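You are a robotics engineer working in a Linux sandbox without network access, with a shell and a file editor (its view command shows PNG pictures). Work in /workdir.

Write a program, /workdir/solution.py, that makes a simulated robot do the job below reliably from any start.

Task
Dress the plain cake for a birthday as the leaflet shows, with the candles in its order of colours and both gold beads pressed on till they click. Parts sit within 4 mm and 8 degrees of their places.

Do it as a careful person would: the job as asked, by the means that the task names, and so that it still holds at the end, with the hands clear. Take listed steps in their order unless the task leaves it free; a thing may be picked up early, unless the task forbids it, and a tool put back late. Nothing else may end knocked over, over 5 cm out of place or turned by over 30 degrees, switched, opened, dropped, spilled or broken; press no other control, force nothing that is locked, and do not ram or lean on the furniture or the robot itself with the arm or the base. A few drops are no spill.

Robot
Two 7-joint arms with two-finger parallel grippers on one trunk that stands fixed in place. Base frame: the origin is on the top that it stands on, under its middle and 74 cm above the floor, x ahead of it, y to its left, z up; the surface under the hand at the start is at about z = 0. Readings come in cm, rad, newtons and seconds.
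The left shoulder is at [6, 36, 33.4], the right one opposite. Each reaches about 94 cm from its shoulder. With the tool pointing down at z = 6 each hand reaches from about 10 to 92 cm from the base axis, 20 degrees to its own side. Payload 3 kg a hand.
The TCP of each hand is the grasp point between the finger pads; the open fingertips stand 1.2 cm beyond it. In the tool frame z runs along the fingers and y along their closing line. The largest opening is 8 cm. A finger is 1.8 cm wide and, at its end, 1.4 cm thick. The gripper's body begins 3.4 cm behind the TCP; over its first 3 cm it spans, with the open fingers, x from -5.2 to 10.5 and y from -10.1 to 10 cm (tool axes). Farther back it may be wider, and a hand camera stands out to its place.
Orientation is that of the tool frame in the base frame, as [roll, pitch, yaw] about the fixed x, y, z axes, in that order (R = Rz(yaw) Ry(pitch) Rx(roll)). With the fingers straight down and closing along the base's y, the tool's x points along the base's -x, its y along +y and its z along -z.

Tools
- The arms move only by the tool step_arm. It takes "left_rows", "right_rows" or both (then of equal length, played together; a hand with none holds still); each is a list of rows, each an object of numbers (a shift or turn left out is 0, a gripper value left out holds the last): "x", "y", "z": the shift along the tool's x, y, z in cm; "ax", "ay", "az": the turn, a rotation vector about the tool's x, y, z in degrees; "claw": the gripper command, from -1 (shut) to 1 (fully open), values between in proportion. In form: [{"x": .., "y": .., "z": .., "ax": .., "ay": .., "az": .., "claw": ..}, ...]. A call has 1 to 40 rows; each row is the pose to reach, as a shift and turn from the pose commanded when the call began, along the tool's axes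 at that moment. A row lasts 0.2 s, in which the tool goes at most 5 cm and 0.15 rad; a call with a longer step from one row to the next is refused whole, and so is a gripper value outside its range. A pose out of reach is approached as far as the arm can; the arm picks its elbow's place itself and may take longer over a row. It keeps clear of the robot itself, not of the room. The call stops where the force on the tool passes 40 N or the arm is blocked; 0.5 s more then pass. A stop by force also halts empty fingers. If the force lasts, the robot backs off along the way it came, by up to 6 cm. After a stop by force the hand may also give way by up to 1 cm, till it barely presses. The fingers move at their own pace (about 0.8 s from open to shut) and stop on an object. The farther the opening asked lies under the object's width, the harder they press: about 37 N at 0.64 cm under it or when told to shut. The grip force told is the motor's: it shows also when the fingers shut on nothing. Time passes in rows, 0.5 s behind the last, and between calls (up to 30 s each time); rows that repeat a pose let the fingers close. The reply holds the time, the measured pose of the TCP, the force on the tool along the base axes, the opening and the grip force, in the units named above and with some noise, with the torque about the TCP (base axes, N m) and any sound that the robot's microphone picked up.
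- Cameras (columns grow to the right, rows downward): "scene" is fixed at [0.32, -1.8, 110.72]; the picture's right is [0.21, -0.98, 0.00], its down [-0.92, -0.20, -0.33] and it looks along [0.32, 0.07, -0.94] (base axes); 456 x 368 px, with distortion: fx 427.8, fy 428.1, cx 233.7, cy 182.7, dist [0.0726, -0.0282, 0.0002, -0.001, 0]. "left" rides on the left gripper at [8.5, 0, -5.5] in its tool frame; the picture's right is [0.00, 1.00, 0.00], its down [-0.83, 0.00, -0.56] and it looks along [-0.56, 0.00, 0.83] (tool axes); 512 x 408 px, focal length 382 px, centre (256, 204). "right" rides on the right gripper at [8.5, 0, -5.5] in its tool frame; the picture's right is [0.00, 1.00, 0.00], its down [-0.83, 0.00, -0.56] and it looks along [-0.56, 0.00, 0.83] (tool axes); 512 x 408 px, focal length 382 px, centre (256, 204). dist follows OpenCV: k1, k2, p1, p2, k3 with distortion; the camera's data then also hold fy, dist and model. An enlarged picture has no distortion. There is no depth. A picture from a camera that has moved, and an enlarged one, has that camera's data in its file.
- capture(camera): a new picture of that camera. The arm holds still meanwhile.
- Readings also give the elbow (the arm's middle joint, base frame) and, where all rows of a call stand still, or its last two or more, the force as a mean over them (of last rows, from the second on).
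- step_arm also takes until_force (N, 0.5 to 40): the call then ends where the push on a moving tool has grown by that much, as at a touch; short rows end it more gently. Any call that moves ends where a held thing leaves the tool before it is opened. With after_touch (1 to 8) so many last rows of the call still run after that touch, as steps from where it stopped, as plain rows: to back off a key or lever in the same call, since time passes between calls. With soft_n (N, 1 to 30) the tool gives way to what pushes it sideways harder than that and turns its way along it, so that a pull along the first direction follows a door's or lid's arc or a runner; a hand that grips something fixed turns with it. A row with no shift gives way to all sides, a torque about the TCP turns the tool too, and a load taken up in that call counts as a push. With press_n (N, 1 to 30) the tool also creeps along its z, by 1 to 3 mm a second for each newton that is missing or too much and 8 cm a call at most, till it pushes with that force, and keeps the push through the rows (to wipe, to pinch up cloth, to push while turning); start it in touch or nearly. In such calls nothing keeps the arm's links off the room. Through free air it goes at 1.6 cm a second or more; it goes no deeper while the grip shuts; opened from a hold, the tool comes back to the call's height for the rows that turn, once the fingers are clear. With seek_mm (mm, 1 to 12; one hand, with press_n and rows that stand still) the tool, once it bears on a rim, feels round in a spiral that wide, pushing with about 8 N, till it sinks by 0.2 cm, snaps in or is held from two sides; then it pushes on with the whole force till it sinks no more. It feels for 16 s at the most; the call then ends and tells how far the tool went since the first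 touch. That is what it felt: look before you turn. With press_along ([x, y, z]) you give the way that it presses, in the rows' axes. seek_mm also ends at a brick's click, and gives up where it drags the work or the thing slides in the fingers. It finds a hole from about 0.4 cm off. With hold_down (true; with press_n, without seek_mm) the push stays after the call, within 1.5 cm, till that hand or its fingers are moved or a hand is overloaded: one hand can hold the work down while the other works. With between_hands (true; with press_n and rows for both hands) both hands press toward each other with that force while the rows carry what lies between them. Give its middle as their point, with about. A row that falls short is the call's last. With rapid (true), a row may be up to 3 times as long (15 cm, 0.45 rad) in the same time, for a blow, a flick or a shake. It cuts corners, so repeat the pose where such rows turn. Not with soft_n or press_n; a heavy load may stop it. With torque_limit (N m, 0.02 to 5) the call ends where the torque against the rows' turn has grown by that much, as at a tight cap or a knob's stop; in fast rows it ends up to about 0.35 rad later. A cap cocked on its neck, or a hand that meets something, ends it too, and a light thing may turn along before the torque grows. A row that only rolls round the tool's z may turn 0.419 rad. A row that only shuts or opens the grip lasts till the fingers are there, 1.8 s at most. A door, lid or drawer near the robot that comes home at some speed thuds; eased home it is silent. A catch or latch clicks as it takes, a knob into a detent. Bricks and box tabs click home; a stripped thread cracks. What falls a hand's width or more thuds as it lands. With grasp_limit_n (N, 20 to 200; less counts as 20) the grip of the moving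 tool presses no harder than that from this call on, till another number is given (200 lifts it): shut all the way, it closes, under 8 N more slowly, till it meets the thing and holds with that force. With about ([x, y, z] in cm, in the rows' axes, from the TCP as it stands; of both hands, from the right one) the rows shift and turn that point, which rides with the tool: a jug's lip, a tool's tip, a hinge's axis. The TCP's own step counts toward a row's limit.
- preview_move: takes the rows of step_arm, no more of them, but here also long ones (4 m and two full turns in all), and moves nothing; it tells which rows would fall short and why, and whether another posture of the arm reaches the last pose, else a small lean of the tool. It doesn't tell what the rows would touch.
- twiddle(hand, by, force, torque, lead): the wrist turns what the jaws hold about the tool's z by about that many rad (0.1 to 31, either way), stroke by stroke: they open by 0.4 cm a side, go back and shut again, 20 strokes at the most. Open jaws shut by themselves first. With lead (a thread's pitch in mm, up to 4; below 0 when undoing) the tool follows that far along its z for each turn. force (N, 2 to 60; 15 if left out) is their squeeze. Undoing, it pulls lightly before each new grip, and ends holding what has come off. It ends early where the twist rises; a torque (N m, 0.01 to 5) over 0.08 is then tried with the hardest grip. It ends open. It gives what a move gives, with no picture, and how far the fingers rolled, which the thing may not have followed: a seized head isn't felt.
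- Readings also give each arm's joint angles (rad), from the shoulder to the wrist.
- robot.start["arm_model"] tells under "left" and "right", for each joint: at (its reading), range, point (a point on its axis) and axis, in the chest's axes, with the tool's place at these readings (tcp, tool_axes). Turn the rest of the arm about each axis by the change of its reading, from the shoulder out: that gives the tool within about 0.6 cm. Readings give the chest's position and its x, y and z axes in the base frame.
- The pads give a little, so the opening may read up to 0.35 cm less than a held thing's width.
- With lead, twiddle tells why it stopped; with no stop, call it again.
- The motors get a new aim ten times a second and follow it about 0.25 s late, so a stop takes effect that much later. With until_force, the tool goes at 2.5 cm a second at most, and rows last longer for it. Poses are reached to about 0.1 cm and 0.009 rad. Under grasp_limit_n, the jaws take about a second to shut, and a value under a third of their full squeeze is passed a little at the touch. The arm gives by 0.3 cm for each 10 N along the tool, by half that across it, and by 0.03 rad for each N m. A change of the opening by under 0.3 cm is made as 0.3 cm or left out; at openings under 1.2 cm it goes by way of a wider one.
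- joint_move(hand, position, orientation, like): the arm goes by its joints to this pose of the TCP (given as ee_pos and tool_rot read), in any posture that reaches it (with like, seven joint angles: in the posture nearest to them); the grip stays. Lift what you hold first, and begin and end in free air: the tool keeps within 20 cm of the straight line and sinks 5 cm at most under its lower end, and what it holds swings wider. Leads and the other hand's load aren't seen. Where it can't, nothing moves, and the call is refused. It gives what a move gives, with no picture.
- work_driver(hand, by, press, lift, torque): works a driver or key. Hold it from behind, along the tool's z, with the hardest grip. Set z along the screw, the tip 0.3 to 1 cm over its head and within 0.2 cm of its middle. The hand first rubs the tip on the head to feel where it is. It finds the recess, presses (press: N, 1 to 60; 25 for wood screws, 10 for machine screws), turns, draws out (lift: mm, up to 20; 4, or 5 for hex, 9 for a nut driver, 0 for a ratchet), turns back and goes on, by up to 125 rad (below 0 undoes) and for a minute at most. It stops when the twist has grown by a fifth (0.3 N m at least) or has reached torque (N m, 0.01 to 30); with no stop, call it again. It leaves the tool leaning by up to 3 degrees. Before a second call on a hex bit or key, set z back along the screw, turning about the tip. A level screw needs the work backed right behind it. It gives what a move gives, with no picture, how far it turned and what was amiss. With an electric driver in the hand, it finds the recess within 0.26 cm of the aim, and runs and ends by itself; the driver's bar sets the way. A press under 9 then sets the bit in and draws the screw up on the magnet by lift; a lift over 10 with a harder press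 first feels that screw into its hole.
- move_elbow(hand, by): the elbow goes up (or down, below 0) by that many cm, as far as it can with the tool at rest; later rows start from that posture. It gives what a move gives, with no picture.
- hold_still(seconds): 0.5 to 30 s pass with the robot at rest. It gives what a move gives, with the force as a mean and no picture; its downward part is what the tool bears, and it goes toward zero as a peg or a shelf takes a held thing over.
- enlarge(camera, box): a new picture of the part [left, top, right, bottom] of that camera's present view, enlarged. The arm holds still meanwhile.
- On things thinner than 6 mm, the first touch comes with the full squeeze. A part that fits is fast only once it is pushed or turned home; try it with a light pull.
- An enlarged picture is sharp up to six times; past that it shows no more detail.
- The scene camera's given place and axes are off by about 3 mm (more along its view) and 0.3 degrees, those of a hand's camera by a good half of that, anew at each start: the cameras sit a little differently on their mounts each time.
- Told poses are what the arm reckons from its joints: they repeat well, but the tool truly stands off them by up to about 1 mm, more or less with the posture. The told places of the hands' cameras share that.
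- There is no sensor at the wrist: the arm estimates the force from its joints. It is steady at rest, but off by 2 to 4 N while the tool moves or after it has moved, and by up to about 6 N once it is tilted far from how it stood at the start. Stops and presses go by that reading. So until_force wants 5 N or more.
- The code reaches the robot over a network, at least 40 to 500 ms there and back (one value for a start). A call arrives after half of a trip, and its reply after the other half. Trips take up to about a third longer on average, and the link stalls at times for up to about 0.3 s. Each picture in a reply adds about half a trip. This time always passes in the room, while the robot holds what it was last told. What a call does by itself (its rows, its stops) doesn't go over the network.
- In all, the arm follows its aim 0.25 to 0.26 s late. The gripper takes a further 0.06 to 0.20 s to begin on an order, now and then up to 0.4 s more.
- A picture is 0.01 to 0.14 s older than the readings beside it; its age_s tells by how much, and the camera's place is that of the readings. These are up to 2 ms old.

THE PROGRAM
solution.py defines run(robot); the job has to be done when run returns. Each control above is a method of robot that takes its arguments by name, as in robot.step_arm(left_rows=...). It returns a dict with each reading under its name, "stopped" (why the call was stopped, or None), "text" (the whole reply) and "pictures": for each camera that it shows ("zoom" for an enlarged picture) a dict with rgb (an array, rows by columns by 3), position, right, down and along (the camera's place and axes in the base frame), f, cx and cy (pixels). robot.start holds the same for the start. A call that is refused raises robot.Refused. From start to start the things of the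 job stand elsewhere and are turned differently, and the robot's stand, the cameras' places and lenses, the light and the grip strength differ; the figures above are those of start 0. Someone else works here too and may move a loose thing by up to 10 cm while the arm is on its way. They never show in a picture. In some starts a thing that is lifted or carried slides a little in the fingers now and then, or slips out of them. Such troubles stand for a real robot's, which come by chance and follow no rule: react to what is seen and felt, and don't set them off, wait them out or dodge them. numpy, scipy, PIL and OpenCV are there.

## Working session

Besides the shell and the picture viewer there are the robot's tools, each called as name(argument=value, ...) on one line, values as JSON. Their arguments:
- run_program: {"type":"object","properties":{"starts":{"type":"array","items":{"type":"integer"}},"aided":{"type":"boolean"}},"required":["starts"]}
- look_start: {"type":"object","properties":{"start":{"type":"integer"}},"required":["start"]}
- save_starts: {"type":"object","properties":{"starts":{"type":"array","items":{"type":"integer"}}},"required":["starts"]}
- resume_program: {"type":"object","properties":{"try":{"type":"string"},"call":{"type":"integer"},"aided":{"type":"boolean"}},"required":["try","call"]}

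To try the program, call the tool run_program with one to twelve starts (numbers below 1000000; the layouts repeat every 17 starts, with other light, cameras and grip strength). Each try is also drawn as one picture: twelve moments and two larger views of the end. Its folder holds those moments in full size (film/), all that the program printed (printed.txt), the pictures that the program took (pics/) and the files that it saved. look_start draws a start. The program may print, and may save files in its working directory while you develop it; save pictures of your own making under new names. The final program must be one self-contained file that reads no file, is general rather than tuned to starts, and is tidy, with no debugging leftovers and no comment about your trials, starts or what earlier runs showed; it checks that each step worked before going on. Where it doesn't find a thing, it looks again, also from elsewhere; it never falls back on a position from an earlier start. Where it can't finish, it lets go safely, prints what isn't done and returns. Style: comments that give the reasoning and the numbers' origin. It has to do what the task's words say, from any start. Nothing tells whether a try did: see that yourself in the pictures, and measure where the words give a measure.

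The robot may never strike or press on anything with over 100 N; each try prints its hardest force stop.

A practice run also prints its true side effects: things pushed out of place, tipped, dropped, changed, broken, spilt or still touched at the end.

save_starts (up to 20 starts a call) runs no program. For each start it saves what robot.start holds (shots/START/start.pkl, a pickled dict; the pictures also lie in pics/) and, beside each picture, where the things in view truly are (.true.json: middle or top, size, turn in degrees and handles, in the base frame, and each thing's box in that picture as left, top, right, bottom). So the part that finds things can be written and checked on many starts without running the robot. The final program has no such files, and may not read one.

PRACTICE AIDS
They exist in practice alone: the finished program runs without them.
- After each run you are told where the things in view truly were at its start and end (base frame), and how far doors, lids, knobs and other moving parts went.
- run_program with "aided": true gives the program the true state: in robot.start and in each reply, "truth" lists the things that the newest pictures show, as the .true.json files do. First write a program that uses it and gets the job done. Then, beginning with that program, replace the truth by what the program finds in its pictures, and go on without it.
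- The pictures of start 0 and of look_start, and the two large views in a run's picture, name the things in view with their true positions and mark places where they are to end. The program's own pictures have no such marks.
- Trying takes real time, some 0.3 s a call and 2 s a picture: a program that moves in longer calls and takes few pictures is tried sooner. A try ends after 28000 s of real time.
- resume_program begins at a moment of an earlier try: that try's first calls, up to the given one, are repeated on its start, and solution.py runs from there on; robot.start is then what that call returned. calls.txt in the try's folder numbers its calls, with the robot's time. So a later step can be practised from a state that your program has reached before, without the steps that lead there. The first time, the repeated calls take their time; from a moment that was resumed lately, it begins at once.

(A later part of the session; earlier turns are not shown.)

```bash
cd /workdir && cat src/p2_fit.py
```

```text
# ---------------------------------------------------------------- edge models
# Things are found by laying the edges of a model over a picture and moving the model till they agree.

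class Lathe:
    """A solid of revolution about z. Its profile runs from the axis at the foot round to the axis at the top.

    A profile row is (radius, height, crease, rough): crease weighs the circle there where it is no outline
    (0: not seen), and rough is how far the real surface strays from the model up to the next row.
    """
    CELL = 0.02

    def __init__(self, profile, at=(0, 0, 0)):
        self.profile, self.at = np.array(profile, float), np.array(at, float)
        self.r, self.z, self.crease, self.rough = self.profile.T
        self.normal = unit(np.stack([np.diff(self.z), -np.diff(self.r)], 1))
        self.low = np.array([-self.r.max(), -self.r.max(), self.z.min()]) + at
        self.high = np.array([self.r.max(), self.r.max(), self.z.max()]) + at
        outline = np.stack([self.r, self.z - self.z.min()], 1) / self.CELL
        section = np.zeros(np.ceil(outline.max(0)[::-1]).astype(int) + 2, np.uint8)
        cv2.fillPoly(section, [np.round(outline).astype(np.int32)], 1)
        # Shrunk by two cells, so that a point on the surface does not hide itself.
        self.section = cv2.erode(np.pad(section, ((2, 0), (0, 0))), np.ones((5, 5), np.uint8))[2:] > 0

    def radius_at(self, heights):
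        """The outer radius at these heights, 0 beyond the ends."""
        share = (np.asarray(heights)[..., None] - self.z[:-1]) / (np.diff(self.z) + 1e-9)
        return np.where((share >= 0) & (share <= 1), self.r[:-1] + share * np.diff(self.r), 0).max(-1)

    def edges(self, eye, step):
        """Rows of (point, tangent, weight, rough) for outlines and creases, hidden or not."""
        eye = eye - self.at
        reach, bearing = np.hypot(eye[0], eye[1]) + 1e-9, np.arctan2(eye[1], eye[0])
        out, up = self.normal.T
        # A face is turned to the eye where out * reach * cos(azimuth - bearing) exceeds this.
        level = out * self.r[:-1] + up * (self.z[:-1] - eye[2])
        rows = []
        for i in np.flatnonzero(np.abs(level) < out * reach):
            count = max(1, round(np.hypot(self.r[i + 1] - self.r[i], self.z[i + 1] - self.z[i]) / step))
            for azimuth in bearing + np.arccos(level[i] / (out[i] * reach)) * np.array([1, -1]):
                a, b = ([self.r[k] * np.cos(azimuth), self.r[k] * np.sin(azimuth), self.z[k]] for k in (i, i + 1))
                rows.append(line_edges(a, b, count, 1, self.rough[i]))
        for i in range(1, len(self.r) - 1):
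            circle = circle_edges((0, 0, self.z[i]), self.r[i], step, 1, max(self.rough[i - 1:i + 1]))
            toward = (circle[:, 0] * eye[0] + circle[:, 1] * eye[1]) / self.r[i]
            before, after = out[i - 1] * toward > level[i - 1], out[i] * toward > level[i]
            convex = out[i - 1] * up[i] > up[i - 1] * out[i]
            circle[:, 6] = np.where(before & after, self.crease[i], (before ^ after) & convex)
            rows.append(circle[circle[:, 6] > 0])
        rows = np.vstack(rows)
        rows[:, :3] += self.at
        return rows

    def hides(self, points, eye):
        way = unit(eye - points)
        near, far = slab(points, way, self.low, self.high)
        hidden = np.zeros(len(points), bool)
        hit = far > near
        t = near[hit, None] + (far - near)[hit, None] * np.linspace(0.02, 0.98, 32)
        p = points[hit, None] + way[hit, None] * t[..., None] - self.at
        row = np.clip(np.round((p[..., 2] - self.z.min()) / self.CELL).astype(int), 0, len(self.section) - 1)
        column = np.round(np.hypot(p[..., 0], p[..., 1]) / self.CELL).astype(int)
        hidden[hit] = self.section[row, np.minimum(column, self.section.shape[1] - 1)].any(1)
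        return hidden


class Block:
    """A box that hides what lies behind it."""

    def __init__(self, low, high):
        self.low, self.high = np.array(low, float), np.array(high, float)

    def hides(self, points, eye):
        near, far = slab(points, unit(eye - points), self.low + 0.02, self.high - 0.02)
        return (far > near) & (near < norm(eye - points, axis=1))


def slab(start, way, low, high):
    """How far along each ray it enters and leaves a box."""
    way = np.where(np.abs(way) < 1e-9, 1e-9, way)
    a, b = (np.asarray(low) - start) / way, (np.asarray(high) - start) / way
    return np.maximum(np.minimum(a, b).max(1), 0), np.maximum(a, b).min(1)


def line_edges(a, b, count, weight, rough):
    a, b = np.asarray(a, float), np.asarray(b, float)
    rows = np.empty((count, 8))
    rows[:, :3] = a + (b - a) * ((np.arange(count) + 0.5) / count)[:, None]
    rows[:, 3:6], rows[:, 6], rows[:, 7] = (b - a) / count, weight, rough
    return rows


def circle_edges(centre, radius, step, weight, rough):
    count = max(8, round(2 * np.pi * radius / step))
    a = np.arange(count) * 2 * np.pi / count
    rows = np.zeros((count, 8))
    rows[:, 0], rows[:, 1] = radius * np.cos(a), radius * np.sin(a)
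    rows[:, 3], rows[:, 4] = -rows[:, 1] * 2 * np.pi / count, rows[:, 0] * 2 * np.pi / count
    rows[:, :3] += centre
    rows[:, 6], rows[:, 7] = weight, rough
    return rows


class Shape:
    """Solids and drawn edges of one rigid thing. grain (cm) is the finest detail needed to recognise it."""

    def __init__(self, centre, grain, step, solids=(), chains=(), circles=(), rough=0.0):
        self.centre, self.grain, self.step, self.solids = np.array(centre, float), grain, step, list(solids)
        self.size_doubt = 0.0       # the share by which it may look larger or smaller than the model
        drawn = [line_edges(a, b, max(1, round(norm(np.subtract(b, a)) / step)), 1, rough)
                 for chain in chains for a, b in zip(chain, chain[1:])]
        drawn += [circle_edges(at, radius, step, 1, rough) for at, radius in circles]
        self.drawn = np.vstack(drawn + [np.zeros((0, 8))])
        extremes = np.vstack([self.drawn[:, :3]] + [corners(solid.low, solid.high) for solid in self.solids])
        self.box = corners(extremes.min(0), extremes.max(0))
        self.reach = norm(extremes - self.centre, axis=1).max()

    def hides(self, T, points, eye):
        back = inverse(T)
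        points, eye = apply(back, points), apply(back, eye)
        hidden = np.zeros(len(points), bool)
        for solid in self.solids:
            hidden |= solid.hides(points, eye)
        return hidden

    def visible_edges(self, T, eye, screens):
        """The edges, in the base frame, that neither the thing itself nor a (shape, pose) in screens hides."""
        own_eye = apply(inverse(T), eye)
        rows = np.vstack([self.drawn] + [s.edges(own_eye, self.step) for s in self.solids if isinstance(s, Lathe)])
        rows[:, :3], rows[:, 3:6] = apply(T, rows[:, :3]), rows[:, 3:6] @ T[:3, :3].T
        sight = unit(apply(T, self.centre) - eye)
        for shape, place in [(self, T)] + screens:
            if norm(np.cross(apply(place, shape.centre) - eye, sight)) < shape.reach + self.reach:
                rows = rows[~shape.hides(place, rows[:, :3], eye)]
        return rows


class View:
    """A picture with its camera's pose (x right, y down, z ahead) and the things known to be in the way."""
    # Brightness and two colour differences. Colour counts more, because shadows change it least.
    CHANNELS = np.array([[1 / 3, 1 / 3, 1 / 3], [1.1, -1.1, 0], [0.55, 0.55, -1.1]], np.float32)

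    def __init__(self, rgb, camera, f, middle, screens=()):
        self.rgb, self.camera, self.f, self.middle = rgb, camera, f, np.array(middle, float)
        self.eye, self.size, self.screens = camera[:3, 3], np.array(rgb.shape[1::-1]), list(screens)
        self._levels, self._maps = {}, {}

    def project(self, points):
        p = apply(inverse(self.camera), points)
        return self.middle + self.f * p[..., :2] / np.maximum(p[..., 2:], 0.1)

    def ray(self, pixels):
        p = (np.asarray(pixels, float) - self.middle) / self.f
        return np.concatenate([p, np.ones_like(p[..., :1])], -1) @ self.camera[:3, :3].T

    def on_level(self, pixels, height):
        ray = self.ray(pixels)
        return self.eye + ray * (height - self.eye[2]) / np.minimum(ray[..., 2:], -1e-3)

    def shows(self, pixels, border=0):
        return ((pixels >= border) & (pixels <= self.size - 1 - border)).all(-1)

    def pixels_per_cm(self, point):
        return self.f / max((point - self.eye) @ self.camera[:3, 2], 1)

    def slopes(self, level):
        """Colour gradients relative to the brightness, in the picture shrunk by 2 ** level."""
        if level not in self._levels:
            small = cv2.resize(self.rgb.astype(np.float32), None, fx=0.5 ** level, fy=0.5 ** level,
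                               interpolation=cv2.INTER_AREA)
            image = cv2.GaussianBlur(cv2.transform(small, self.CHANNELS), (0, 0), 0.7 if level else 1.0)
            light = cv2.blur(image[..., 0], (7, 7))[..., None] + 25
            gx, gy = (cv2.Sobel(image, -1, dx, 1 - dx, scale=1 / 8) / light for dx in (1, 0))
            self._levels[level] = np.stack([(gx * gx).sum(2), (gx * gy).sum(2), (gy * gy).sum(2)], -1)
        return self._levels[level]

    def edge_maps(self, level):
        """For 12 directions of an edge's normal: how clearly such an edge runs within a pixel of each place."""
        if level not in self._maps:
            maps = [clearness(edge_strength(self.slopes(level), np.cos(a), np.sin(a)))
                    for a in np.arange(12) * np.pi / 12]
            self._maps[level] = np.array([cv2.GaussianBlur(m, (0, 0), 0.6) for m in maps], np.float32)
        return self._maps[level]

    def pixel_motion(self, points, pivot):
        """How the pixels of points move with a shift and a small turn about the pivot: n x 2 x 6."""
        p = apply(inverse(self.camera), points)
        axes = self.camera[:3, :3].T
        shift = self.f / p[:, 2, None, None] * (axes[:2] - (p[:, :2] / p[:, 2:])[..., None] * axes[2])
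        return np.concatenate([shift, np.cross((points - pivot)[:, None], shift)], 2)


def edge_strength(slopes, nx, ny):
    """The gradient across an edge with this normal, less the gradient along it."""
    xx, xy, yy = np.moveaxis(slopes, -1, 0)
    across = np.maximum(xx * nx * nx + 2 * xy * nx * ny + yy * ny * ny, 0)
    return np.maximum(np.sqrt(across) - 1.5 * np.sqrt(np.maximum(xx + yy - across, 0)), 0)


def clearness(strength):
    """0 for grain and shading (about 1 % a pixel), near 1 for a real edge (5 % and more)."""
    return strength ** 2 / (strength ** 2 + 0.025 ** 2)


class Estimate:
    """A thing's pose and what is unknown about it.

    The columns of spread are one-sigma changes (shift, then turn about the shape's centre). What no column
    holds stays fixed: that is how "stands on the table" or "lies between the pads" is told to the fit.
    """

    def __init__(self, shape, T, spread):
        self.shape, self.T, self.spread = shape, T, spread
        self.support = 0.0      # the share of the model's visible edges that the last picture bore out
        self.evidence = 0.0     # cm of edge borne out less cm of edge missed, over all pictures
        self.exposed = 0.0      # cm of edge that the last picture should have shown

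    @classmethod
    def about(cls, shape, T, shift, tilt, pivot=None):
        """With these sigmas (one or three each) along the frame's axes and about them, through the pivot."""
        spread = np.diag(np.concatenate([np.broadcast_to(shift, 3), np.broadcast_to(tilt, 3)]))
        if pivot is not None:
            spread[:3, 3:] = np.cross(spread[3:, 3:], apply(T, shape.centre) - pivot).T
        return cls(shape, T, spread)

    @property
    def centre(self):
        return apply(self.T, self.shape.centre)

    def changed(self, amounts, spread=None):
        change, pivot = self.spread @ amounts, self.centre
        T = pose(pivot + change[:3], turn(change[3:])) @ shifted(self.T, -pivot)
        out = Estimate(self.shape, T, self.spread if spread is None else spread)
        out.support, out.evidence = self.support, self.evidence
        return out

    def moved(self, by):
        out = Estimate(self.shape, by @ self.T, np.kron(np.eye(2), by[:3, :3]) @ self.spread)
        out.support, out.evidence = self.support, self.evidence
        return out

    def favoured(self, evidence):
        self.evidence = evidence
        return self

    def loosened(self, shift, tilt=0.0):
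        """The same, less certain by that much."""
        wider = np.hstack([self.spread, Estimate.about(self.shape, self.T, shift, tilt).spread])
        return self.changed(np.zeros(self.spread.shape[1]), np.linalg.qr(wider.T, mode='r').T)

    def with_point_at(self, point, height, sigma):
        """Updated by the knowledge that this point of it lies at that height."""
        row = np.append(EZ, np.cross(point - self.centre, EZ)) @ self.spread / sigma
        cover = np.linalg.inv(np.outer(row, row) + np.eye(len(row)))
        return self.changed(cover @ row * (height - point[2]) / sigma, self.spread @ np.linalg.cholesky(cover))

    def in_view(self, view, screens):
        """Visible edges: points, pixels, normals in the picture, weights (cm as seen) and roughness (pixels)."""
        rows = self.shape.visible_edges(self.T, view.eye, view.screens + list(screens))
        pixels = view.project(rows[:, :3])
        rows, pixels = rows[view.shows(pixels, 3)], pixels[view.shows(pixels, 3)]
        run, scale = view.project(rows[:, :3] + rows[:, 3:6]) - pixels, view.pixels_per_cm(self.centre)
        normals = unit(np.stack([run[:, 1], -run[:, 0]], 1))
        return rows[:, :3], pixels, normals, rows[:, 6] * norm(run, axis=1) / scale, rows[:, 7] * scale

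    def coarse_level(self, view):
        return int(max(0, np.round(np.log2(view.pixels_per_cm(self.centre) * self.shape.grain))))

    def slid(self, view, screens=()):
        """Shifted across the picture, within three sigmas, to where most edges agree; with a rough score."""
        level = self.coarse_level(view)
        maps, k = view.edge_maps(level), 0.5 ** level
        _, pixels, normals, weights, _ = self.in_view(view, screens)
        motion = view.pixel_motion(self.centre[None], self.centre)[0] @ self.spread * k
        cover = motion @ motion.T + 0.5 * np.eye(2)
        rx, ry = np.minimum(np.ceil(3 * np.sqrt(np.diag(cover))), 60).astype(int)
        maps = np.pad(maps, ((0, 0), (ry, ry + 1), (rx, rx + 1)))
        bins = np.round(np.arctan2(normals[:, 1], normals[:, 0]) * 12 / np.pi).astype(int) % 12
        score = np.zeros((2 * ry + 1, 2 * rx + 1), np.float32)
        for (x, y), b, w in zip(np.round((pixels + 0.5) * k - 0.5).astype(int), bins, weights):
            score += w * maps[b, y:y + 2 * ry + 1, x:x + 2 * rx + 1]
        shifts = np.stack(np.meshgrid(np.arange(-rx, rx + 1), np.arange(-ry, ry + 1)), -1)
        oddness = (shifts @ np.linalg.inv(cover) * shifts).sum(2)
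        score -= (0.35 + 0.01 * oddness) * weights.sum()
        best = np.unravel_index(np.argmax(score), score.shape)
        return motion.T @ np.linalg.solve(cover - 0.49 * np.eye(2), shifts[best]), score[best]

    def fitted(self, views, amounts=None, screens=()):
        """Moved till its edges lie on those of the views, from coarse to fine (reweighted least squares)."""
        # An error in size looks like one in distance. So a shift along the line of sight is fitted too, and dropped.
        seeming = np.append(self.shape.size_doubt * (self.centre - views[0].eye), np.zeros(3))
        free, count = Estimate(self.shape, self.T, np.column_stack([self.spread, seeming])), self.spread.shape[1] + 1
        amounts = np.zeros(count) if amounts is None else np.append(amounts, 0)
        for finer, window in ((0, 2.5), (0, 1.5), (1, 2.0), (1, 1.5), (2, 2.0), (3, 1.5), (3, 1.2)):
            now = free.changed(amounts)
            found = [now.offsets(view, screens, max(0, now.coarse_level(view) - finer), window) for view in views]
            motion, offset, weight, clear, scale = (np.concatenate(column) for column in zip(*found))
            motion = motion @ free.spread
            # Neighbouring edge points err alike, so all together count as 30 independent ones.
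            trust = 30 * weight * clear / (weight.sum() + 1e-9)
            step = np.zeros(count)
            for width in (3.0, 2.0, 1.5):
                w = trust / (1 + ((offset - motion @ step) / width) ** 2) ** 2
                knowledge = motion.T * w @ motion + np.eye(count)
                step = np.linalg.solve(knowledge, motion.T @ (w * offset) - amounts)
            amounts = amounts + step
        borne_out = weight @ (clear / (1 + ((offset - motion @ step) / 1.5) ** 4))
        out = self.changed(amounts[:-1], self.spread @ np.linalg.cholesky(np.linalg.inv(knowledge)[:-1, :-1]))
        out.support, out.exposed = borne_out / (weight.sum() + 1e-9), weight.sum()
        out.evidence += borne_out - weight.sum() * (0.4 + 0.005 * amounts @ amounts)
        return out

    def offsets(self, view, screens, level, window):
        """For each edge point, how far along its normal the picture's edge lies, in units of the expected error."""
        points, pixels, normals, weights, rough = self.in_view(view, screens)
        if not len(points):
            return np.zeros((0, 6)), *np.zeros((4, 0))
        k = 0.5 ** level
        window, error = np.hypot(window, rough * k), np.hypot(0.7, rough * k)
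        steps = np.arange(-int(2.5 * window.max()) - 3, int(2.5 * window.max()) + 4)
        places = (((pixels + 0.5) * k - 0.5)[:, None] + steps[:, None] * normals[:, None]).astype(np.float32)
        slopes = cv2.remap(view.slopes(level), places, None, cv2.INTER_LINEAR)
        strength = edge_strength(slopes, normals[:, :1], normals[:, 1:])
        # An edge is a narrow peak; shading and gleams are wide, and cancel against their values 3 pixels aside.
        before, middle, after = strength[:, 2:-4], strength[:, 3:-3], strength[:, 4:-2]
        sharp = np.maximum(middle - (strength[:, :-6] + strength[:, 6:]) / 2, 0)
        merit = ((middle >= before) & (middle > after)) * clearness(1.5 * sharp) * sharp ** 0.2
        merit *= np.exp(-0.5 * (steps[3:-3] / window[:, None]) ** 2)
        i = np.arange(len(points)), np.argmax(merit, 1)
        peak = 0.5 * (before[i] - after[i]) / np.minimum(before[i] - 2 * middle[i] + after[i], -1e-9)
        offset = steps[3:-3][i[1]] + np.clip(peak, -0.5, 0.5)
        motion = np.einsum('ni,nij->nj', normals, view.pixel_motion(points, self.centre)) * k
        return motion / error[:, None], offset / error, weights, clearness(1.5 * sharp[i]) * (merit[i] > 0), error


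def best_fits(guesses, view, keep, screens=()):
    """The guesses that suit the view best after fitting, the best first."""
    slid = [(guess, *guess.slid(view, screens)) for guess in guesses]
    slid.sort(key=lambda entry: -entry[2] - entry[0].evidence)
    fits = [guess.fitted([view], amounts, screens) for guess, amounts, _ in slid[:keep]]
    return sorted(fits, key=lambda fit: -fit.evidence)
```

```bash
cd /workdir && cat src/p4_parts.py src/p5_arm.py
```

```text
# ---------------------------------------------------------------- the things of the job
# All sizes are measured from the things. Each has z up and its origin under its middle, as it is to stand.

# Colours as (log red / green, log green / blue), which light and shade leave nearly unchanged.
TINTS = {'white': (0, 0), 'gold': (0.25, 0.9), 'pink': (0.45, -0.15), 'teal': (-0.45, 0.03), 'wood': (0.13, 0.21),
         'red': (0.85, 0.07), 'yellow': (0.16, 0.97), 'green': (-0.75, 0.55), 'blue': (-0.57, -0.54),
         'purple': (0.31, -0.65)}
CANDLE_COLOURS = ('red', 'yellow', 'green', 'blue', 'purple')


def cake_top(solids=()):
    """The pink rings round the cake's holes, and what stands on it."""
    rings = [((*hole, 7.52), radius) for hole in POLE_HOLES + HOLDER_HOLES for radius in (0.83, 0.52)]
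    return Shape((0, 0, CAKE_TOP), 0.08, 0.15, solids, circles=rings)


def rectangle(x0, x1, y0, y1, z):
    return [(x0, y0, z), (x1, y0, z), (x1, y1, z), (x0, y1, z), (x0, y0, z)]


POLE_PROFILE = [
    (0, 0, 0, 0), (0.1, 0, 0.5, 0), (0.3, 0.6, 0, 0), (0.3, 2.3, 0.3, 0), (0.75, 2.3, 0.6, 0), (0.75, 2.6, 0.6, 0),
    (0.3, 2.6, 0.3, 0), (0.3, 9.5, 0.3, 0), (0.65, 9.5, 0.6, 0), (0.65, 10.8, 0.6, 0), (0.3, 10.8, 0.3, 0),
    (0.3, 14.88, 0.3, 0), (0.18, 15, 0.5, 0), (0, 15, 0, 0)]
SLEEVE_PROFILE = [(0.36, 0, 1, 0), (0.65, 0, 0.7, 0), (0.65, 3, 0.7, 0), (0.36, 3, 1, 0), (0.36, 0, 1, 0)]
# On both faces of the banner's web: its two long edges, and both edges of the printed frame but for the corners.
BANNER_LINES = [line for y in (-0.15, 0.15) for side in (-1, 1) for line in (
    *([(-x, y, 1.5 + side * z), (x, y, 1.5 + side * z)] for x, z in ((5.35, 1.5), (4.9, 1.295), (4.9, 1.195))),
    *([(side * x, y, 0.5), (side * x, y, 2.5)] for x in (5.22, 5.12)))]
# How much of the height of "HAPPY BIRTHDAY" is white, in tenths, at each millimetre from left to right.
BANNER_INK = np.array(list(
    '0599479925986994399656439975652378962000059968964994699699624996249956993799599638977972378852000'), float)
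BEAD_PROFILE = [
    (0, 0.9, 0, 0), (0.33, 0.9, 0, 0), (0.33, 0, 2, 0), (0.6, 0, 0, 0), (0.815, 0.25, 0, 0), (0.855, 0.77, 0, 0),
    (0.845, 1.19, 0, 0), (0.62, 1.56, 0, 0), (0.2, 1.7, 0, 0), (0, 1.71, 0, 0)]
HOLDER_PROFILE = [
    (0, 0, 0, 0), (0.075, 0, 0.5, 0), (0.24, 0.55, 0, 0), (0.24, 2.11, 0.4, 0), (0.93, 2.11, 0, 0.03),
    (1.03, 2.11, 0.6, 0.03), (1.03, 2.41, 0.6, 0.03), (0.93, 2.41, 0, 0), (0.82, 2.41, 0.4, 0), (0.82, 3.7, 0.7, 0),
    (0.52, 3.7, 1, 0), (0.52, 2.41, 0, 0), (0, 2.41, 0, 0)]
CANDLE_PROFILE = [
    (0, 0, 0, 0), (0.4, 0, 0.5, 0), (0.48, 0.16, 0, 0.03), (0.465, 6.5, 0, 0.02), (0.12, 7.23, 0.3, 0),
    (0.05, 7.23, 0, 0), (0.05, 7.83, 0.5, 0), (0, 7.83, 0, 0)]

# The cake's y points from the arc of holders to the banner. The holders' holes run from left to right.
CAKE_TOP = 7.5
POLE_HOLES = [(-6, 3.6), (6, 3.6)]
HOLDER_HOLES = [(6.2 * np.sin(a * DEG), -6.2 * np.cos(a * DEG)) for a in (-74, -37, 0, 37, 74)]
CAKE_BULK = Shape((0, 0, 3.75), 1, 1, [Lathe([(0, 0, 0, 0), (9.2, 0, 0, 0), (9.2, 7.5, 0, 0), (0, 7.5, 0, 0)])])
# The piped rosettes round its rim.
RIM_RADIUS = 8.55
ROSETTES = np.array([(RIM_RADIUS * np.cos(a), RIM_RADIUS * np.sin(a), 7.7, 0.7) for a in np.arange(0, 360, 5) * DEG])

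# The blue tray with the tea towel is no part of the job, but parts may lie hard by it.
TRAY_HALF, TRAY_TOP, TOWEL_TOP = np.array([8.45, 7.5]), 4.0, 4.8
TRAY = Shape((0, 0, TRAY_TOP), 0.2, 0.3, [Block((*-TRAY_HALF + 0.3, 0), (*TRAY_HALF - 0.3, TRAY_TOP))], rough=0.05,
             chains=[[(*(TRAY_HALF - inset) * (x, y), TRAY_TOP) for inset in insets] for x, y in ((1, 1), (-1, -1))
                     for insets in ([(0, 1), (0, 2 * TRAY_HALF[1] - 1)], [(1, 0), (2 * TRAY_HALF[0] - 1, 0)])])

# The leaflet's sheet, from the middle of its lower edge: A3, with the frames of eight panels, leaning back.
LEAFLET = Shape((0, 15, 0), 0.3, 0.5, rough=0.04, chains=[
    rectangle(-21, 21, 0, 29.7, 0), rectangle(-20, 20, 0.75, 26.75, 0), [(-20, 13.7, 0), (20, 13.7, 0)],
    *([(x, 0.75, 0), (x, 26.75, 0)] for x in (-10, 0, 10))])
LEAFLET_LEAN = 60 * DEG
# The middles of the five candles, from left to right, in its picture of the finished cake.
DRAWN_CANDLES = np.array([(2.64, 7.9, 0), (3.16, 6.9, 0), (4.4, 6.5, 0), (5.92, 6.5, 0), (7.12, 7.1, 0)])


class Grip(NamedTuple):
    """A way to hold a part, or a stack of them."""
    held: np.ndarray        # the part's pose in the tool frame
    width: np.ndarray       # the opening that the part leaves
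    opening: np.ndarray     # the opening to come and go with
    cost: np.ndarray
    rough: np.ndarray       # whether the part may shift as the fingers shut, so that it can only be laid down again

    def at(self, index):
        return Grip(*(field[index] for field in self))


def side_grips(half_thickness, low, high):
    """Grips across a part, between two heights of it, with its axis at any angle in the plane of the pads.

    The pads have to lie on a good length of that stretch, and keep 1.5 mm off anything thicker beside it.
    """
    middle = (low + high) / 2
    half = float(half_thickness(0.0, middle))
    plane = np.stack(np.meshgrid(np.arange(-3, 3.01, 0.1), np.arange(-4, 4, 0.05)), -1).reshape(-1, 2)
    bulges = plane[half_thickness(plane[:, 0], plane[:, 1] + middle) > half + 0.03]
    stretch = np.outer(np.arange(low, high, 0.04) - middle, (0, 1))
    offsets = np.stack(np.meshgrid(np.arange(-9, 10) * 0.1, np.arange(-3, 19) * 0.1), -1).reshape(-1, 1, 2)
    for angle in np.arange(0, 360, 10) * DEG:
        R = turn_y(angle)[::2, ::2]
        near, line = bulges @ R.T + offsets, stretch @ R.T + offsets
        fouled = ((np.abs(near[..., 0]) < PAD_HIGH[0] + 0.15) & (near[..., 1] < PAD_HIGH[1] + 0.15)).any(1)
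        inset = np.minimum(line - PAD_LOW, PAD_HIGH - line).min(2)
        length, inset = 0.04 * (inset > 0.1).sum(1), inset.max(1)
        costs = 0.6 / np.clip(length, 0.1, 1.6) + 0.2 / np.clip(inset, 0.1, 0.8) + 0.05 * np.abs(offsets[:, 0, 0])
        costs[fouled | (length < 0.45) | (inset < 0.3)] = np.inf
        # The best offset, and ever shallower ones for where the table or a neighbour stops the fingertips early.
        outward = offsets[:, 0] @ np.array([(-0.7, 0.7), (0, 1), (0.5, 0.87)]).T
        for best in {np.argmin(costs - weight * way) for way in outward.T for weight in (0, 0.4, 1.2, 5)}:
            if np.isfinite(costs[best]):
                x, z = offsets[best, 0]
                yield Grip(pose((x, 0, z), turn_y(angle)) @ pose(-EZ * middle), 2 * half,
                           2 * half + 1.1, costs[best], False)


def lathe_skin(lathe):
    """Points on the surface, 3 mm apart along the profile."""
    profile = np.stack([lathe.r, lathe.z], 1)
    r, z = np.vstack([along_line(a, b, 0.3)[1:] for a, b in zip(profile, profile[1:])]).T
    return apply(pose(lathe.at, turn_z(np.arange(12) * np.pi / 6)), np.stack([r, 0 * r, z], 1)).reshape(-1, 3)


def lathe_balls(lathe):
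    heights = along_line(lathe.low[2], lathe.high[2], 0.4)
    radii = lathe.radius_at(heights[:, None] + np.linspace(-0.2, 0.2, 9)).max(1)
    heights = np.clip(heights, lathe.low[2] + 0.7 * radii, lathe.high[2] - 0.7 * radii)
    return np.column_stack([np.outer(heights, EZ) + lathe.at, radii])


class Kind:
    """A sort of round part.

    rests       the tilts (degrees) at which it stays put when loose, the handiest first
    leans       the tilts at which it may be propped against something
    stretches   the (lowest, highest) heights to grip it at
    entry       how deep it goes into or over what takes it
    slide       how far short of home it is let go
    squeeze     the grip's force in N
    showy       the places, from its centre, that may catch the eye
    swivel      how many degrees it is expected to turn between the pads
    """
    spins = pose(rotation=turn_z(np.arange(0, 360, 10) * DEG))
    round = True

    def __init__(self, name, colours, shape, rests, leans, stretches, entry, slide=0.08, squeeze=25, showy=(),
                 swivel=3):
        self.name, self.colours, self.shape, self.stretches = name, colours, shape, stretches
        self.rests, self.leans, self.entry, self.slide = rests, leans, entry, slide
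        self.squeeze, self.swivel = squeeze, swivel
        self.showy = np.array([(0, 0, 0), *showy], float)
        self.balls, self.skin = self.make_hull()
        # Gleams and blur move the outline of so small a thing by a tenth of a millimetre or so.
        shape.size_doubt = 0.02

    def make_hull(self):
        return lathe_balls(self.shape.solids[0]), lathe_skin(self.shape.solids[0])

    def make_grips(self):
        def half_thickness(aside, height):
            return np.sqrt(np.maximum(self.shape.solids[0].radius_at(height) ** 2 - aside ** 2, 0))
        return [grip for stretch in self.stretches for grip in side_grips(half_thickness, *stretch)]

    def grips(self):
        """All grips in which the part keeps off the gripper's body."""
        grips = Grip(*map(np.array, zip(*self.make_grips())))
        room = room_to_hand(apply(grips.held, self.balls[:, :3]), 0, HAND[2:]) - self.balls[:, 3]
        return grips.at(room.min(1) > 0.2)

    def between_pads(self, held, margins=(0,)):
        """The least and the greatest y, of a part held so, between pads that are widened by each of the margins."""
        x, y, z = np.moveaxis(apply(held.astype(np.float32), self.skin.astype(np.float32)), -1, 0)
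        beyond = np.maximum(np.abs(x) - PAD_HIGH[0], z - PAD_HIGH[1])
        return np.array([[np.where(beyond < margin, y, 9).min(-1) for margin in margins],
                         [np.where(beyond < margin, y, -9).max(-1) for margin in margins]])

    def centred(self, held):
        """Where the fingers push a part to as they shut."""
        return shifted(held, -EY * np.mean(self.between_pads(held)))

    def rough_grips(self, T, traits):
        """Grips for a part in a tight spot: leaning, askew or off the fingers' middle. An unsafe one costs inf.

        A row of traits, each from -1 to 1, sets the tool's three angles, a point on the part and its place in the pads.
        """
        yaw, pitch, roll, along, x, y, z = traits.T
        R = tool_rotation(3.5 * yaw, (48 * pitch - 8) * DEG) @ turn(np.outer(30 * DEG * roll ** 3, EX))
        cores, offsets = self.cores(), np.stack([0.6 * x, 2.7 * y ** 3, 0.5 + 0.42 * z], 1)
        cores = cores[((along + 1) / 2.001 * len(cores)).astype(int)]
        held = pose(offsets, np.swapaxes(R, 1, 2)) @ pose(-apply(T, cores)) @ T
        (low, high), (inner_low, inner_high), outer = self.between_pads(held, (0, -0.25, 0.25)).swapaxes(0, 1)
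        # The hand comes straight down, so the pads also pass what lies above them.
        above = self.between_pads(shifted(held, -R[:, 2] * 0.8), (0.25,))[:, 0]
        opening = 2 * np.maximum(-np.minimum(outer[0], above[0]), np.maximum(outer[1], above[1])) + 0.7
        # The fingers best shut across the part's axis or along it. Touched slantwise by a pad's edge, it shoots out.
        skew = (np.pi / 4 - np.abs(angle_between(held[:, :3, 2] * np.sign(held[:, 1, 2:3]), EY) - np.pi / 4))
        skew *= self is not BEAD
        on_edge = (high - low) - (inner_high - inner_low) > np.where(skew < 25 * DEG, 0.3, 0.05)
        cost = 0.5 * (high - low) + np.abs(low + high) + np.abs(roll) ** 3 + 4 * skew + norm(offsets[:, ::2], axis=1)
        cost[on_edge | (opening > 7.9) | (high - low > 4)] = np.inf
        return Grip(held, high - low, np.maximum(opening, 1.3), cost, np.ones(len(held), bool))

    def cores(self):
        """Points on the axis, one of which a rough grip has to enclose."""
        return np.outer(np.sort(np.linspace(*np.transpose(self.stretches), 9)[1:-1], None), EZ)

    def resting(self, place, azimuth, tilt):
        return self.standing_on(place, turn_z(azimuth) @ (turn_y(tilt) if self.round else turn(EX * tilt)))

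    def heading(self, T):
        """The azimuth with which resting() comes nearest to this pose."""
        return np.arctan2(*T[1::-1, 2 if self.round else 0])

    def standing_on(self, place, R):
        """The pose, turned so, with its centre over a place and its lowest point on it."""
        return pose(place - R @ self.shape.centre * (1, 1, 0) - EZ * (self.skin @ R[2]).min(), R)

    def squared(self, T):
        """A round part's pose, spun about its axis so that its y is level."""
        if not self.round:
            return T
        return pose(T[:3, 3], turn_z(np.arctan2(T[1, 2], T[0, 2])) @ turn_y(angle_between(T[:3, 2], EZ)))


class BannerKind(Kind):
    """Two sleeves, 12 cm apart along x, and a web between them."""
    spins = pose(rotation=turn_z(np.array([0, np.pi])))
    round = False

    def make_hull(self):
        sleeves = self.shape.solids[:2]
        web = np.array([(x, 0, z, 0.25) for x in np.linspace(-5, 5, 15) for z in (0.3, 1.5, 2.7)])
        faces = [(x, y, z) for x in np.linspace(-5.3, 5.3, 22) for y in (-0.15, 0.15) for z in np.linspace(0, 3, 6)]
        return np.vstack([*map(lathe_balls, sleeves), web]), np.vstack([*map(lathe_skin, sleeves), faces])

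    def cores(self):
        return np.array([(x, 0, z) for x in (-6, 6) for z in (0.8, 1.5, 2.2)], float)

    def make_grips(self):
        def half_thickness(aside, height):
            return 0.15 + 0 * (aside + height)
        upright = [grip for stretch in self.stretches for grip in side_grips(half_thickness, *stretch)
                   if abs(grip.held[2, 2]) > 0.7]
        grips = [grip._replace(held=grip.held @ pose(EX * x), cost=grip.cost + 0.2 * abs(x))
                 for grip in upright for x in (0, 2.5, -2.5)]
        # Lying flat, it is taken by a sleeve's ends: the web would buckle if squeezed edge to edge.
        for x, lean, tilt, depth in itertools.product((-6.3, 6.3), range(0, 360, 15), (-90, 90), (0.5, 0.7, 0.85)):
            held = pose(EZ * depth, turn_y(lean * DEG) @ turn(EX * tilt * DEG)) @ pose((-x, 0, -1.5))
            grips.append(Grip(held, 3, 4, 1 + depth, False))
        return grips


POLE = Kind('pole', ['gold'], Shape((0, 0, 7.5), 0.08, 0.2, [Lathe(POLE_PROFILE)]),
            rests=[90], leans=[0, 80, 100], stretches=[(11.8, 14.8), (5, 8)], entry=2.3,
            showy=[(0, 0, 2.65), (0, 0, -5)])
BANNER = BannerKind('banner', ['pink'], Shape(
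    (0, 0, 1.5), 0.1, 0.2, [Lathe(SLEEVE_PROFILE, (x, 0, 0)) for x in (-6, 6)] + [
        Block((-5.4, -0.15, 0), (5.4, 0.15, 3))], chains=BANNER_LINES),
    rests=[0, 90], leans=[15, 75], stretches=[(1.3, 2.9), (0.1, 1.7)], entry=4.2, slide=0.3, showy=[(6, 0, 0)])
# The squeeze has to pass the 25 N that a push fit may take on to the bead. Gripped so hard it hardly turns, and it is
# so round that a picture would not tell.
BEAD = Kind('bead', ['gold'], Shape((0, 0, 0.85), 0.04, 0.08, [Lathe(BEAD_PROFILE)]),
            rests=[0, 88, 124, 180], leans=[], stretches=[(0.3, 1.2)], entry=0.85, slide=0, squeeze=37, swivel=0.3)
# A holder is let go early, so that the fingertips stay above the rosettes.
HOLDER = Kind('holder', ['white'], Shape((0, 0, 1.85), 0.07, 0.12, [Lathe(HOLDER_PROFILE)]),
              rests=[100, 180], leans=[0, 25, 50, 75, 125, 150], stretches=[(2.45, 3.7), (0.55, 2.1)], entry=2.11,
              slide=0.6)
CANDLE = Kind('candle', CANDLE_COLOURS, Shape((0, 0, 3.6), 0.1, 0.15, [Lathe(CANDLE_PROFILE)]),
              rests=[90], leans=[0, 70, 110], stretches=[(4, 6.4), (0.3, 2.7)], entry=1.3)


class Board:
    """One of the two boards that the parts come on: its racks (their middles in y) and what stands in them."""
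    PLATE = (-12.5, -12, 0), (12.5, 12, 0.8)

    def __init__(self, racks, kind, slots, holes=(), pegs=()):
        self.kind, self.slots = kind, np.array(slots, float)
        self.racks = [((-11, y - 1.5, 0.8), (11, y + 1.5, 3.2)) for y in racks]
        self.pegs = np.reshape([(x, y, z, 0.35) for x, y in pegs for z in np.linspace(1, 3, 6)], (-1, 4))
        blocks = [Block(*rack) for rack in self.racks]
        outlines = [rectangle(low[0], high[0], low[1], high[1], high[2]) for low, high in [self.PLATE] + self.racks]
        self.shape = Shape((0, 0, 0.8), 0.25, 0.4, blocks, outlines, [((x, y, 3.2), 0.33) for x, y in holes])


BOARDS = (Board([7], POLE, [(x, 7, 0.9) for x in (-5, 5)], pegs=[(-6, -1), (6, -1)]),
          Board([4, -6], CANDLE, [(4.4 * k, 4, 0.8) for k in range(-2, 3)], [(4.4 * k, -6) for k in range(-2, 3)]))


# ---------------------------------------------------------------- one arm

# Edges of the fully open finger on the +y side that its camera sees, in the tool frame.
FINGER_EDGES = [np.array(chain) for chain in (
    [(0.73, 5.48, 1.05), (0.73, 5.01, 1.05), (0.58, 4, 1.14), (0.26, 4, 1.16)],
    [(-0.2, 4, 1.16), (-0.52, 4.01, 1.16), (-0.72, 4, 1.05), (-0.87, 4, 0.82), (-0.89, 4, 0.5)],
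    [(-0.88, 4, 0.05), (-0.88, 4.01, -0.59)],
    [(0.87, 4.94, 0.81), (0.88, 4.94, -0.57)],
    [(0.88, 5.42, 0.78), (0.87, 5.44, -0.34)])]
FINGERS = Shape((0, 0, 0), 0.06, 0.08, chains=FINGER_EDGES + [chain * (1, -1, 1) for chain in FINGER_EDGES])


class Arm:
    """One arm with its gripper and camera."""

    def __init__(self, robot, side):
        self.robot, self.side = robot, side
        self.part = self.grip = self.held = None     # what it carries, how, and its estimate in the tool frame
        self.setbacks = 0                            # steps that have failed in this grip
        self.down = EZ                               # which way was down, in the tool frame, as the fingers shut
        self.clicks = 0                              # how many have been heard during its calls
        self.mount, self.finger_views = MOUNT, []
        self.read(robot.start)
        self.plain = self.view_of(robot.start['pictures'][side])
        self.calibrate(self.plain)

    def read(self, reply):
        def reading(name):
            return np.array(reply[f'{self.side}_{name}'], float)
        self.tool = pose(reading('ee_pos'), Rotation.from_euler('xyz', reading('tool_rot')).as_matrix())
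        self.joints, self.force, self.opening = map(reading, ('joint angles', 'wrist_force', 'gripper_width'))
        return reply

    def call(self, control, **arguments):
        try:
            reply = control(**arguments)
        except self.robot.Refused as refusal:
            raise Trouble(f'the {self.side} arm refused: {refusal}') from refusal
        self.clicks += bool(re.search(r'heard.*(snap|click)', reply['text']))
        return self.read(reply)

    def rest(self):
        return self.call(self.robot.hold_still, seconds=0.5)

    def joint_move(self, joints):
        """Returns the reply, or None if the robot refuses."""
        tool = forward(self.side, joints)[0]
        # At a pitch of 90 degrees scipy warns that roll and yaw are not unique; any such pair will do.
        with contextlib.suppress(Trouble), warnings.catch_warnings():
            warnings.simplefilter('ignore')
            return self.call(self.robot.joint_move, hand=self.side, like=joints.tolist(), position=tool[:3, 3].tolist(),
                             orientation=Rotation.from_matrix(tool[:3, :3]).as_euler('xyz').tolist())
        return None

    def swing(self, joints):
        """To these joint angles, through free air. A way that is refused as a whole is tried in halves."""
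        start, reply = self.joints, self.joint_move(joints)
        if reply is None and apart(self.side, start, joints) > 12:
            self.swing((start + joints) / 2)
            return self.swing(joints)
        # Rows may come closer to the robot itself than a move by the joints, but the arm then picks its own posture.
        reply = reply or self.glide(forward(self.side, joints)[0], guard=12)
        if 'left the tool' in (reply['stopped'] or ''):
            raise Trouble(f'the {self.side} hand has lost hold')
        if reply['stopped']:
            joints = self.joints
            self.joint_move(start)
        if reply['stopped'] or apart(self.side, self.joints, joints) > 4:
            raise Blocked(self.side, joints)

    def is_at(self, tool):
        return norm(apply(self.tool - tool, 8 * np.eye(3)), axis=1).max() < 0.8

    def glide(self, target, step=2.0, guard=None):
        """Straight to a pose, step cm a row, stopping at guard N. Returns the reply.

        The rows count from the commanded pose but are worked out from the measured one, so the arm's lag cancels.
        """
        change = inverse(self.tool) @ target
        move = np.concatenate([change[:3, 3], Rotation.from_matrix(change[:3, :3]).as_rotvec() / DEG])
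        count = int(np.clip(np.ceil(max(norm(move[:3]) / step, norm(move[3:]) / 4)), 1, 39))
        rows = [dict(zip(('x', 'y', 'z', 'ax', 'ay', 'az'), (move * min(i / count, 1)).tolist()))
                for i in range(1, count + 2)]
        limit = {'until_force': guard} if guard else {}
        return self.call(self.robot.step_arm, **{f'{self.side}_rows': rows}, **limit)

    def reach(self, target, step=2.0, guard=10):
        """The same, where nothing should be in the way."""
        reply = self.glide(target, step, guard)
        if reply['stopped'] or norm(self.tool[:3, 3] - target[:3, 3]) > 0.3:
            raise Trouble(f'the {self.side} hand fell short')

    def rise(self, height):
        self.glide(shifted(self.tool, EZ * height), 1.0)

    def withdraw(self, stance):
        """Back to free air by the planned way, from wherever on that way the hand is."""
        below = stance.tool[2, 3] + stance.rise - self.tool[2, 3]
        if below > 0:
            self.rise(below)
        self.glide(shifted(self.tool, stance.away * max(1 + min(below, 0) / (stance.away[2] + 1e-9), 0)))

    def open_to(self, opening):
        if abs(opening - self.opening) > 0.15:
            self.call(self.robot.step_arm, **{f'{self.side}_rows': [{'claw': float(opening) / 4 - 1}] * 2})

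    def shut_on(self, part, grip):
        """Shuts the fingers and tells by their opening whether they hold the part as planned."""
        self.call(self.robot.step_arm, **{f'{self.side}_rows': [{'claw': -1.0}] * 3}, grasp_limit_n=part.kind.squeeze)
        if grip.rough:
            grip = grip._replace(held=part.kind.centred(grip.held), width=max(self.opening, 0.5))
        # The pads give, so the opening may read up to 0.35 cm less than the part's width.
        if not -min(0.35, grip.width / 2) < self.opening - grip.width < 0.25:
            raise Trouble(f'the fingers did not close on the {part.kind.name} as planned')
        # The pads leave it free only to shift between them and to turn about their closing line.
        self.part, self.grip, self.setbacks, self.down = part, grip, 0, -self.tool[2, :3]
        self.held = Estimate.about(part.kind.shape, grip.held, (0.06, 0.02, 0.06),
                                   np.array([0.5, part.kind.swivel, 0.5]) * DEG, PADS)

    def slides(self):
        """Guesses at how the part may have slid: by its weight at the pick or now, or pushed back; and swivelled."""
        held, kind, swivel = self.held, self.part.kind, self.part.kind.swivel * DEG
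        for down, far, step in itertools.product((self.down, -self.tool[2, :3]), 0.7 * np.arange(-1, 7), range(-4, 5)):
            way = down * (1, 0, 1)
            T = pose(PADS + way * far, turn_y(3.3 * step * swivel)) @ shifted(held.T, -PADS)
            # A long part may slide a long way, but some of it is still between the pads.
            if far > 1.5 and np.diff(kind.between_pads(T), axis=0) < self.opening / 2:
                continue
            guess = Estimate.about(held.shape, T, (0.08, 0.02, 0.08), (0.5 * DEG, 1.7 * swivel, 0.5 * DEG), PADS)
            guess.spread = np.column_stack([guess.spread, np.append(0.3 * way, np.zeros(3))])
            yield guess.loosened(0.005).favoured(-0.2 * abs(far) - 0.05 * abs(step))

    def let_go(self, opening):
        """Opens the fingers and returns the part, placed where it was."""
        part, self.part = self.part, None
        part.estimate = self.held.moved(self.tool)
        self.open_to(opening)
        return part

    def has_lost(self):
        return self.part is not None and self.opening < self.grip.width / 2

    def load_balls(self):
        return moved_balls(self.held.T, self.part.kind.balls) if self.part else np.zeros((0, 4))

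    def body(self):
        """The arm as something in the other arm's way."""
        balls = np.vstack([forward(self.side, self.joints)[1], moved_balls(self.tool, self.load_balls())])
        return hand_world(self.tool, self.opening) + World(balls=balls)

    def screen(self):
        return Shape((0, 0, -5), 1, 1, [Block(*box) for box in hand_boxes(self.opening)[:8]]), self.tool

    def view_of(self, picture):
        axes = Rotation.from_matrix(np.column_stack([picture[k] for k in ('right', 'down', 'along')])).as_matrix()
        # The camera's told place is a steadier reading of the tool's than ee_pos.
        self.tool = pose(picture['position'], axes) @ inverse(MOUNT)
        return View(picture['rgb'], self.tool @ self.mount, picture['f'], (picture['cx'] - 0.5, picture['cy'] - 0.5),
                    [self.screen()])

    def outlook(self):
        """The camera as it stands now, for working out what it would show."""
        return View(self.plain.rgb, self.tool @ self.mount, self.plain.f, self.plain.middle)

    def picture(self, points=None, margin=0.0):
        """A new view; enlarged round the points, with that margin in cm, where this gains detail."""
        if points is not None:
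            plain = self.outlook()
            pixels, border = plain.project(points), margin * plain.pixels_per_cm(np.mean(points, 0))
            low, high = (np.clip(p, 0, plain.size) for p in (pixels.min(0) - border, pixels.max(0) + border))
            size = plain.size * max(((high - low) / plain.size).max(), 1 / 5)
            if size[0] < 0.8 * plain.size[0]:
                low = np.clip((low + high - size) / 2, 0, plain.size - size)
                box = np.round([*low, *(low + size)]).astype(int).tolist()
                return self.view_of(self.robot.enlarge(camera=self.side, box=box)['pictures']['zoom'])
        return self.view_of(self.robot.capture(camera=self.side)['pictures'][self.side])

    def calibrate(self, view):
        """Finds how the camera sits on its mount from the open fingers in this and earlier plain views."""
        if self.opening < 7.9 or len(self.finger_views) >= 4:
            return
        own = View(view.rgb, MOUNT, view.f, view.middle)
        # The camera may sit 6 mm off its told place, more than the edges are apart, so many guesses are tried.
        guesses = [Estimate.about(FINGERS, pose((x, 0, z)), 0.15, 0.25 * DEG)
                   for x, z in itertools.product(np.linspace(-0.6, 0.6, 5), repeat=2)]
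        fit = max(best_fits(guesses, own, len(guesses)), key=lambda fit: fit.support)
        # Laid on the wrong edges, the model gets a support of about a half.
        if fit.support > 0.64:
            self.finger_views.append(own)
            self.mount = inverse(Estimate.about(FINGERS, fit.T, 0.15, 0.25 * DEG).fitted(self.finger_views).T) @ MOUNT
```

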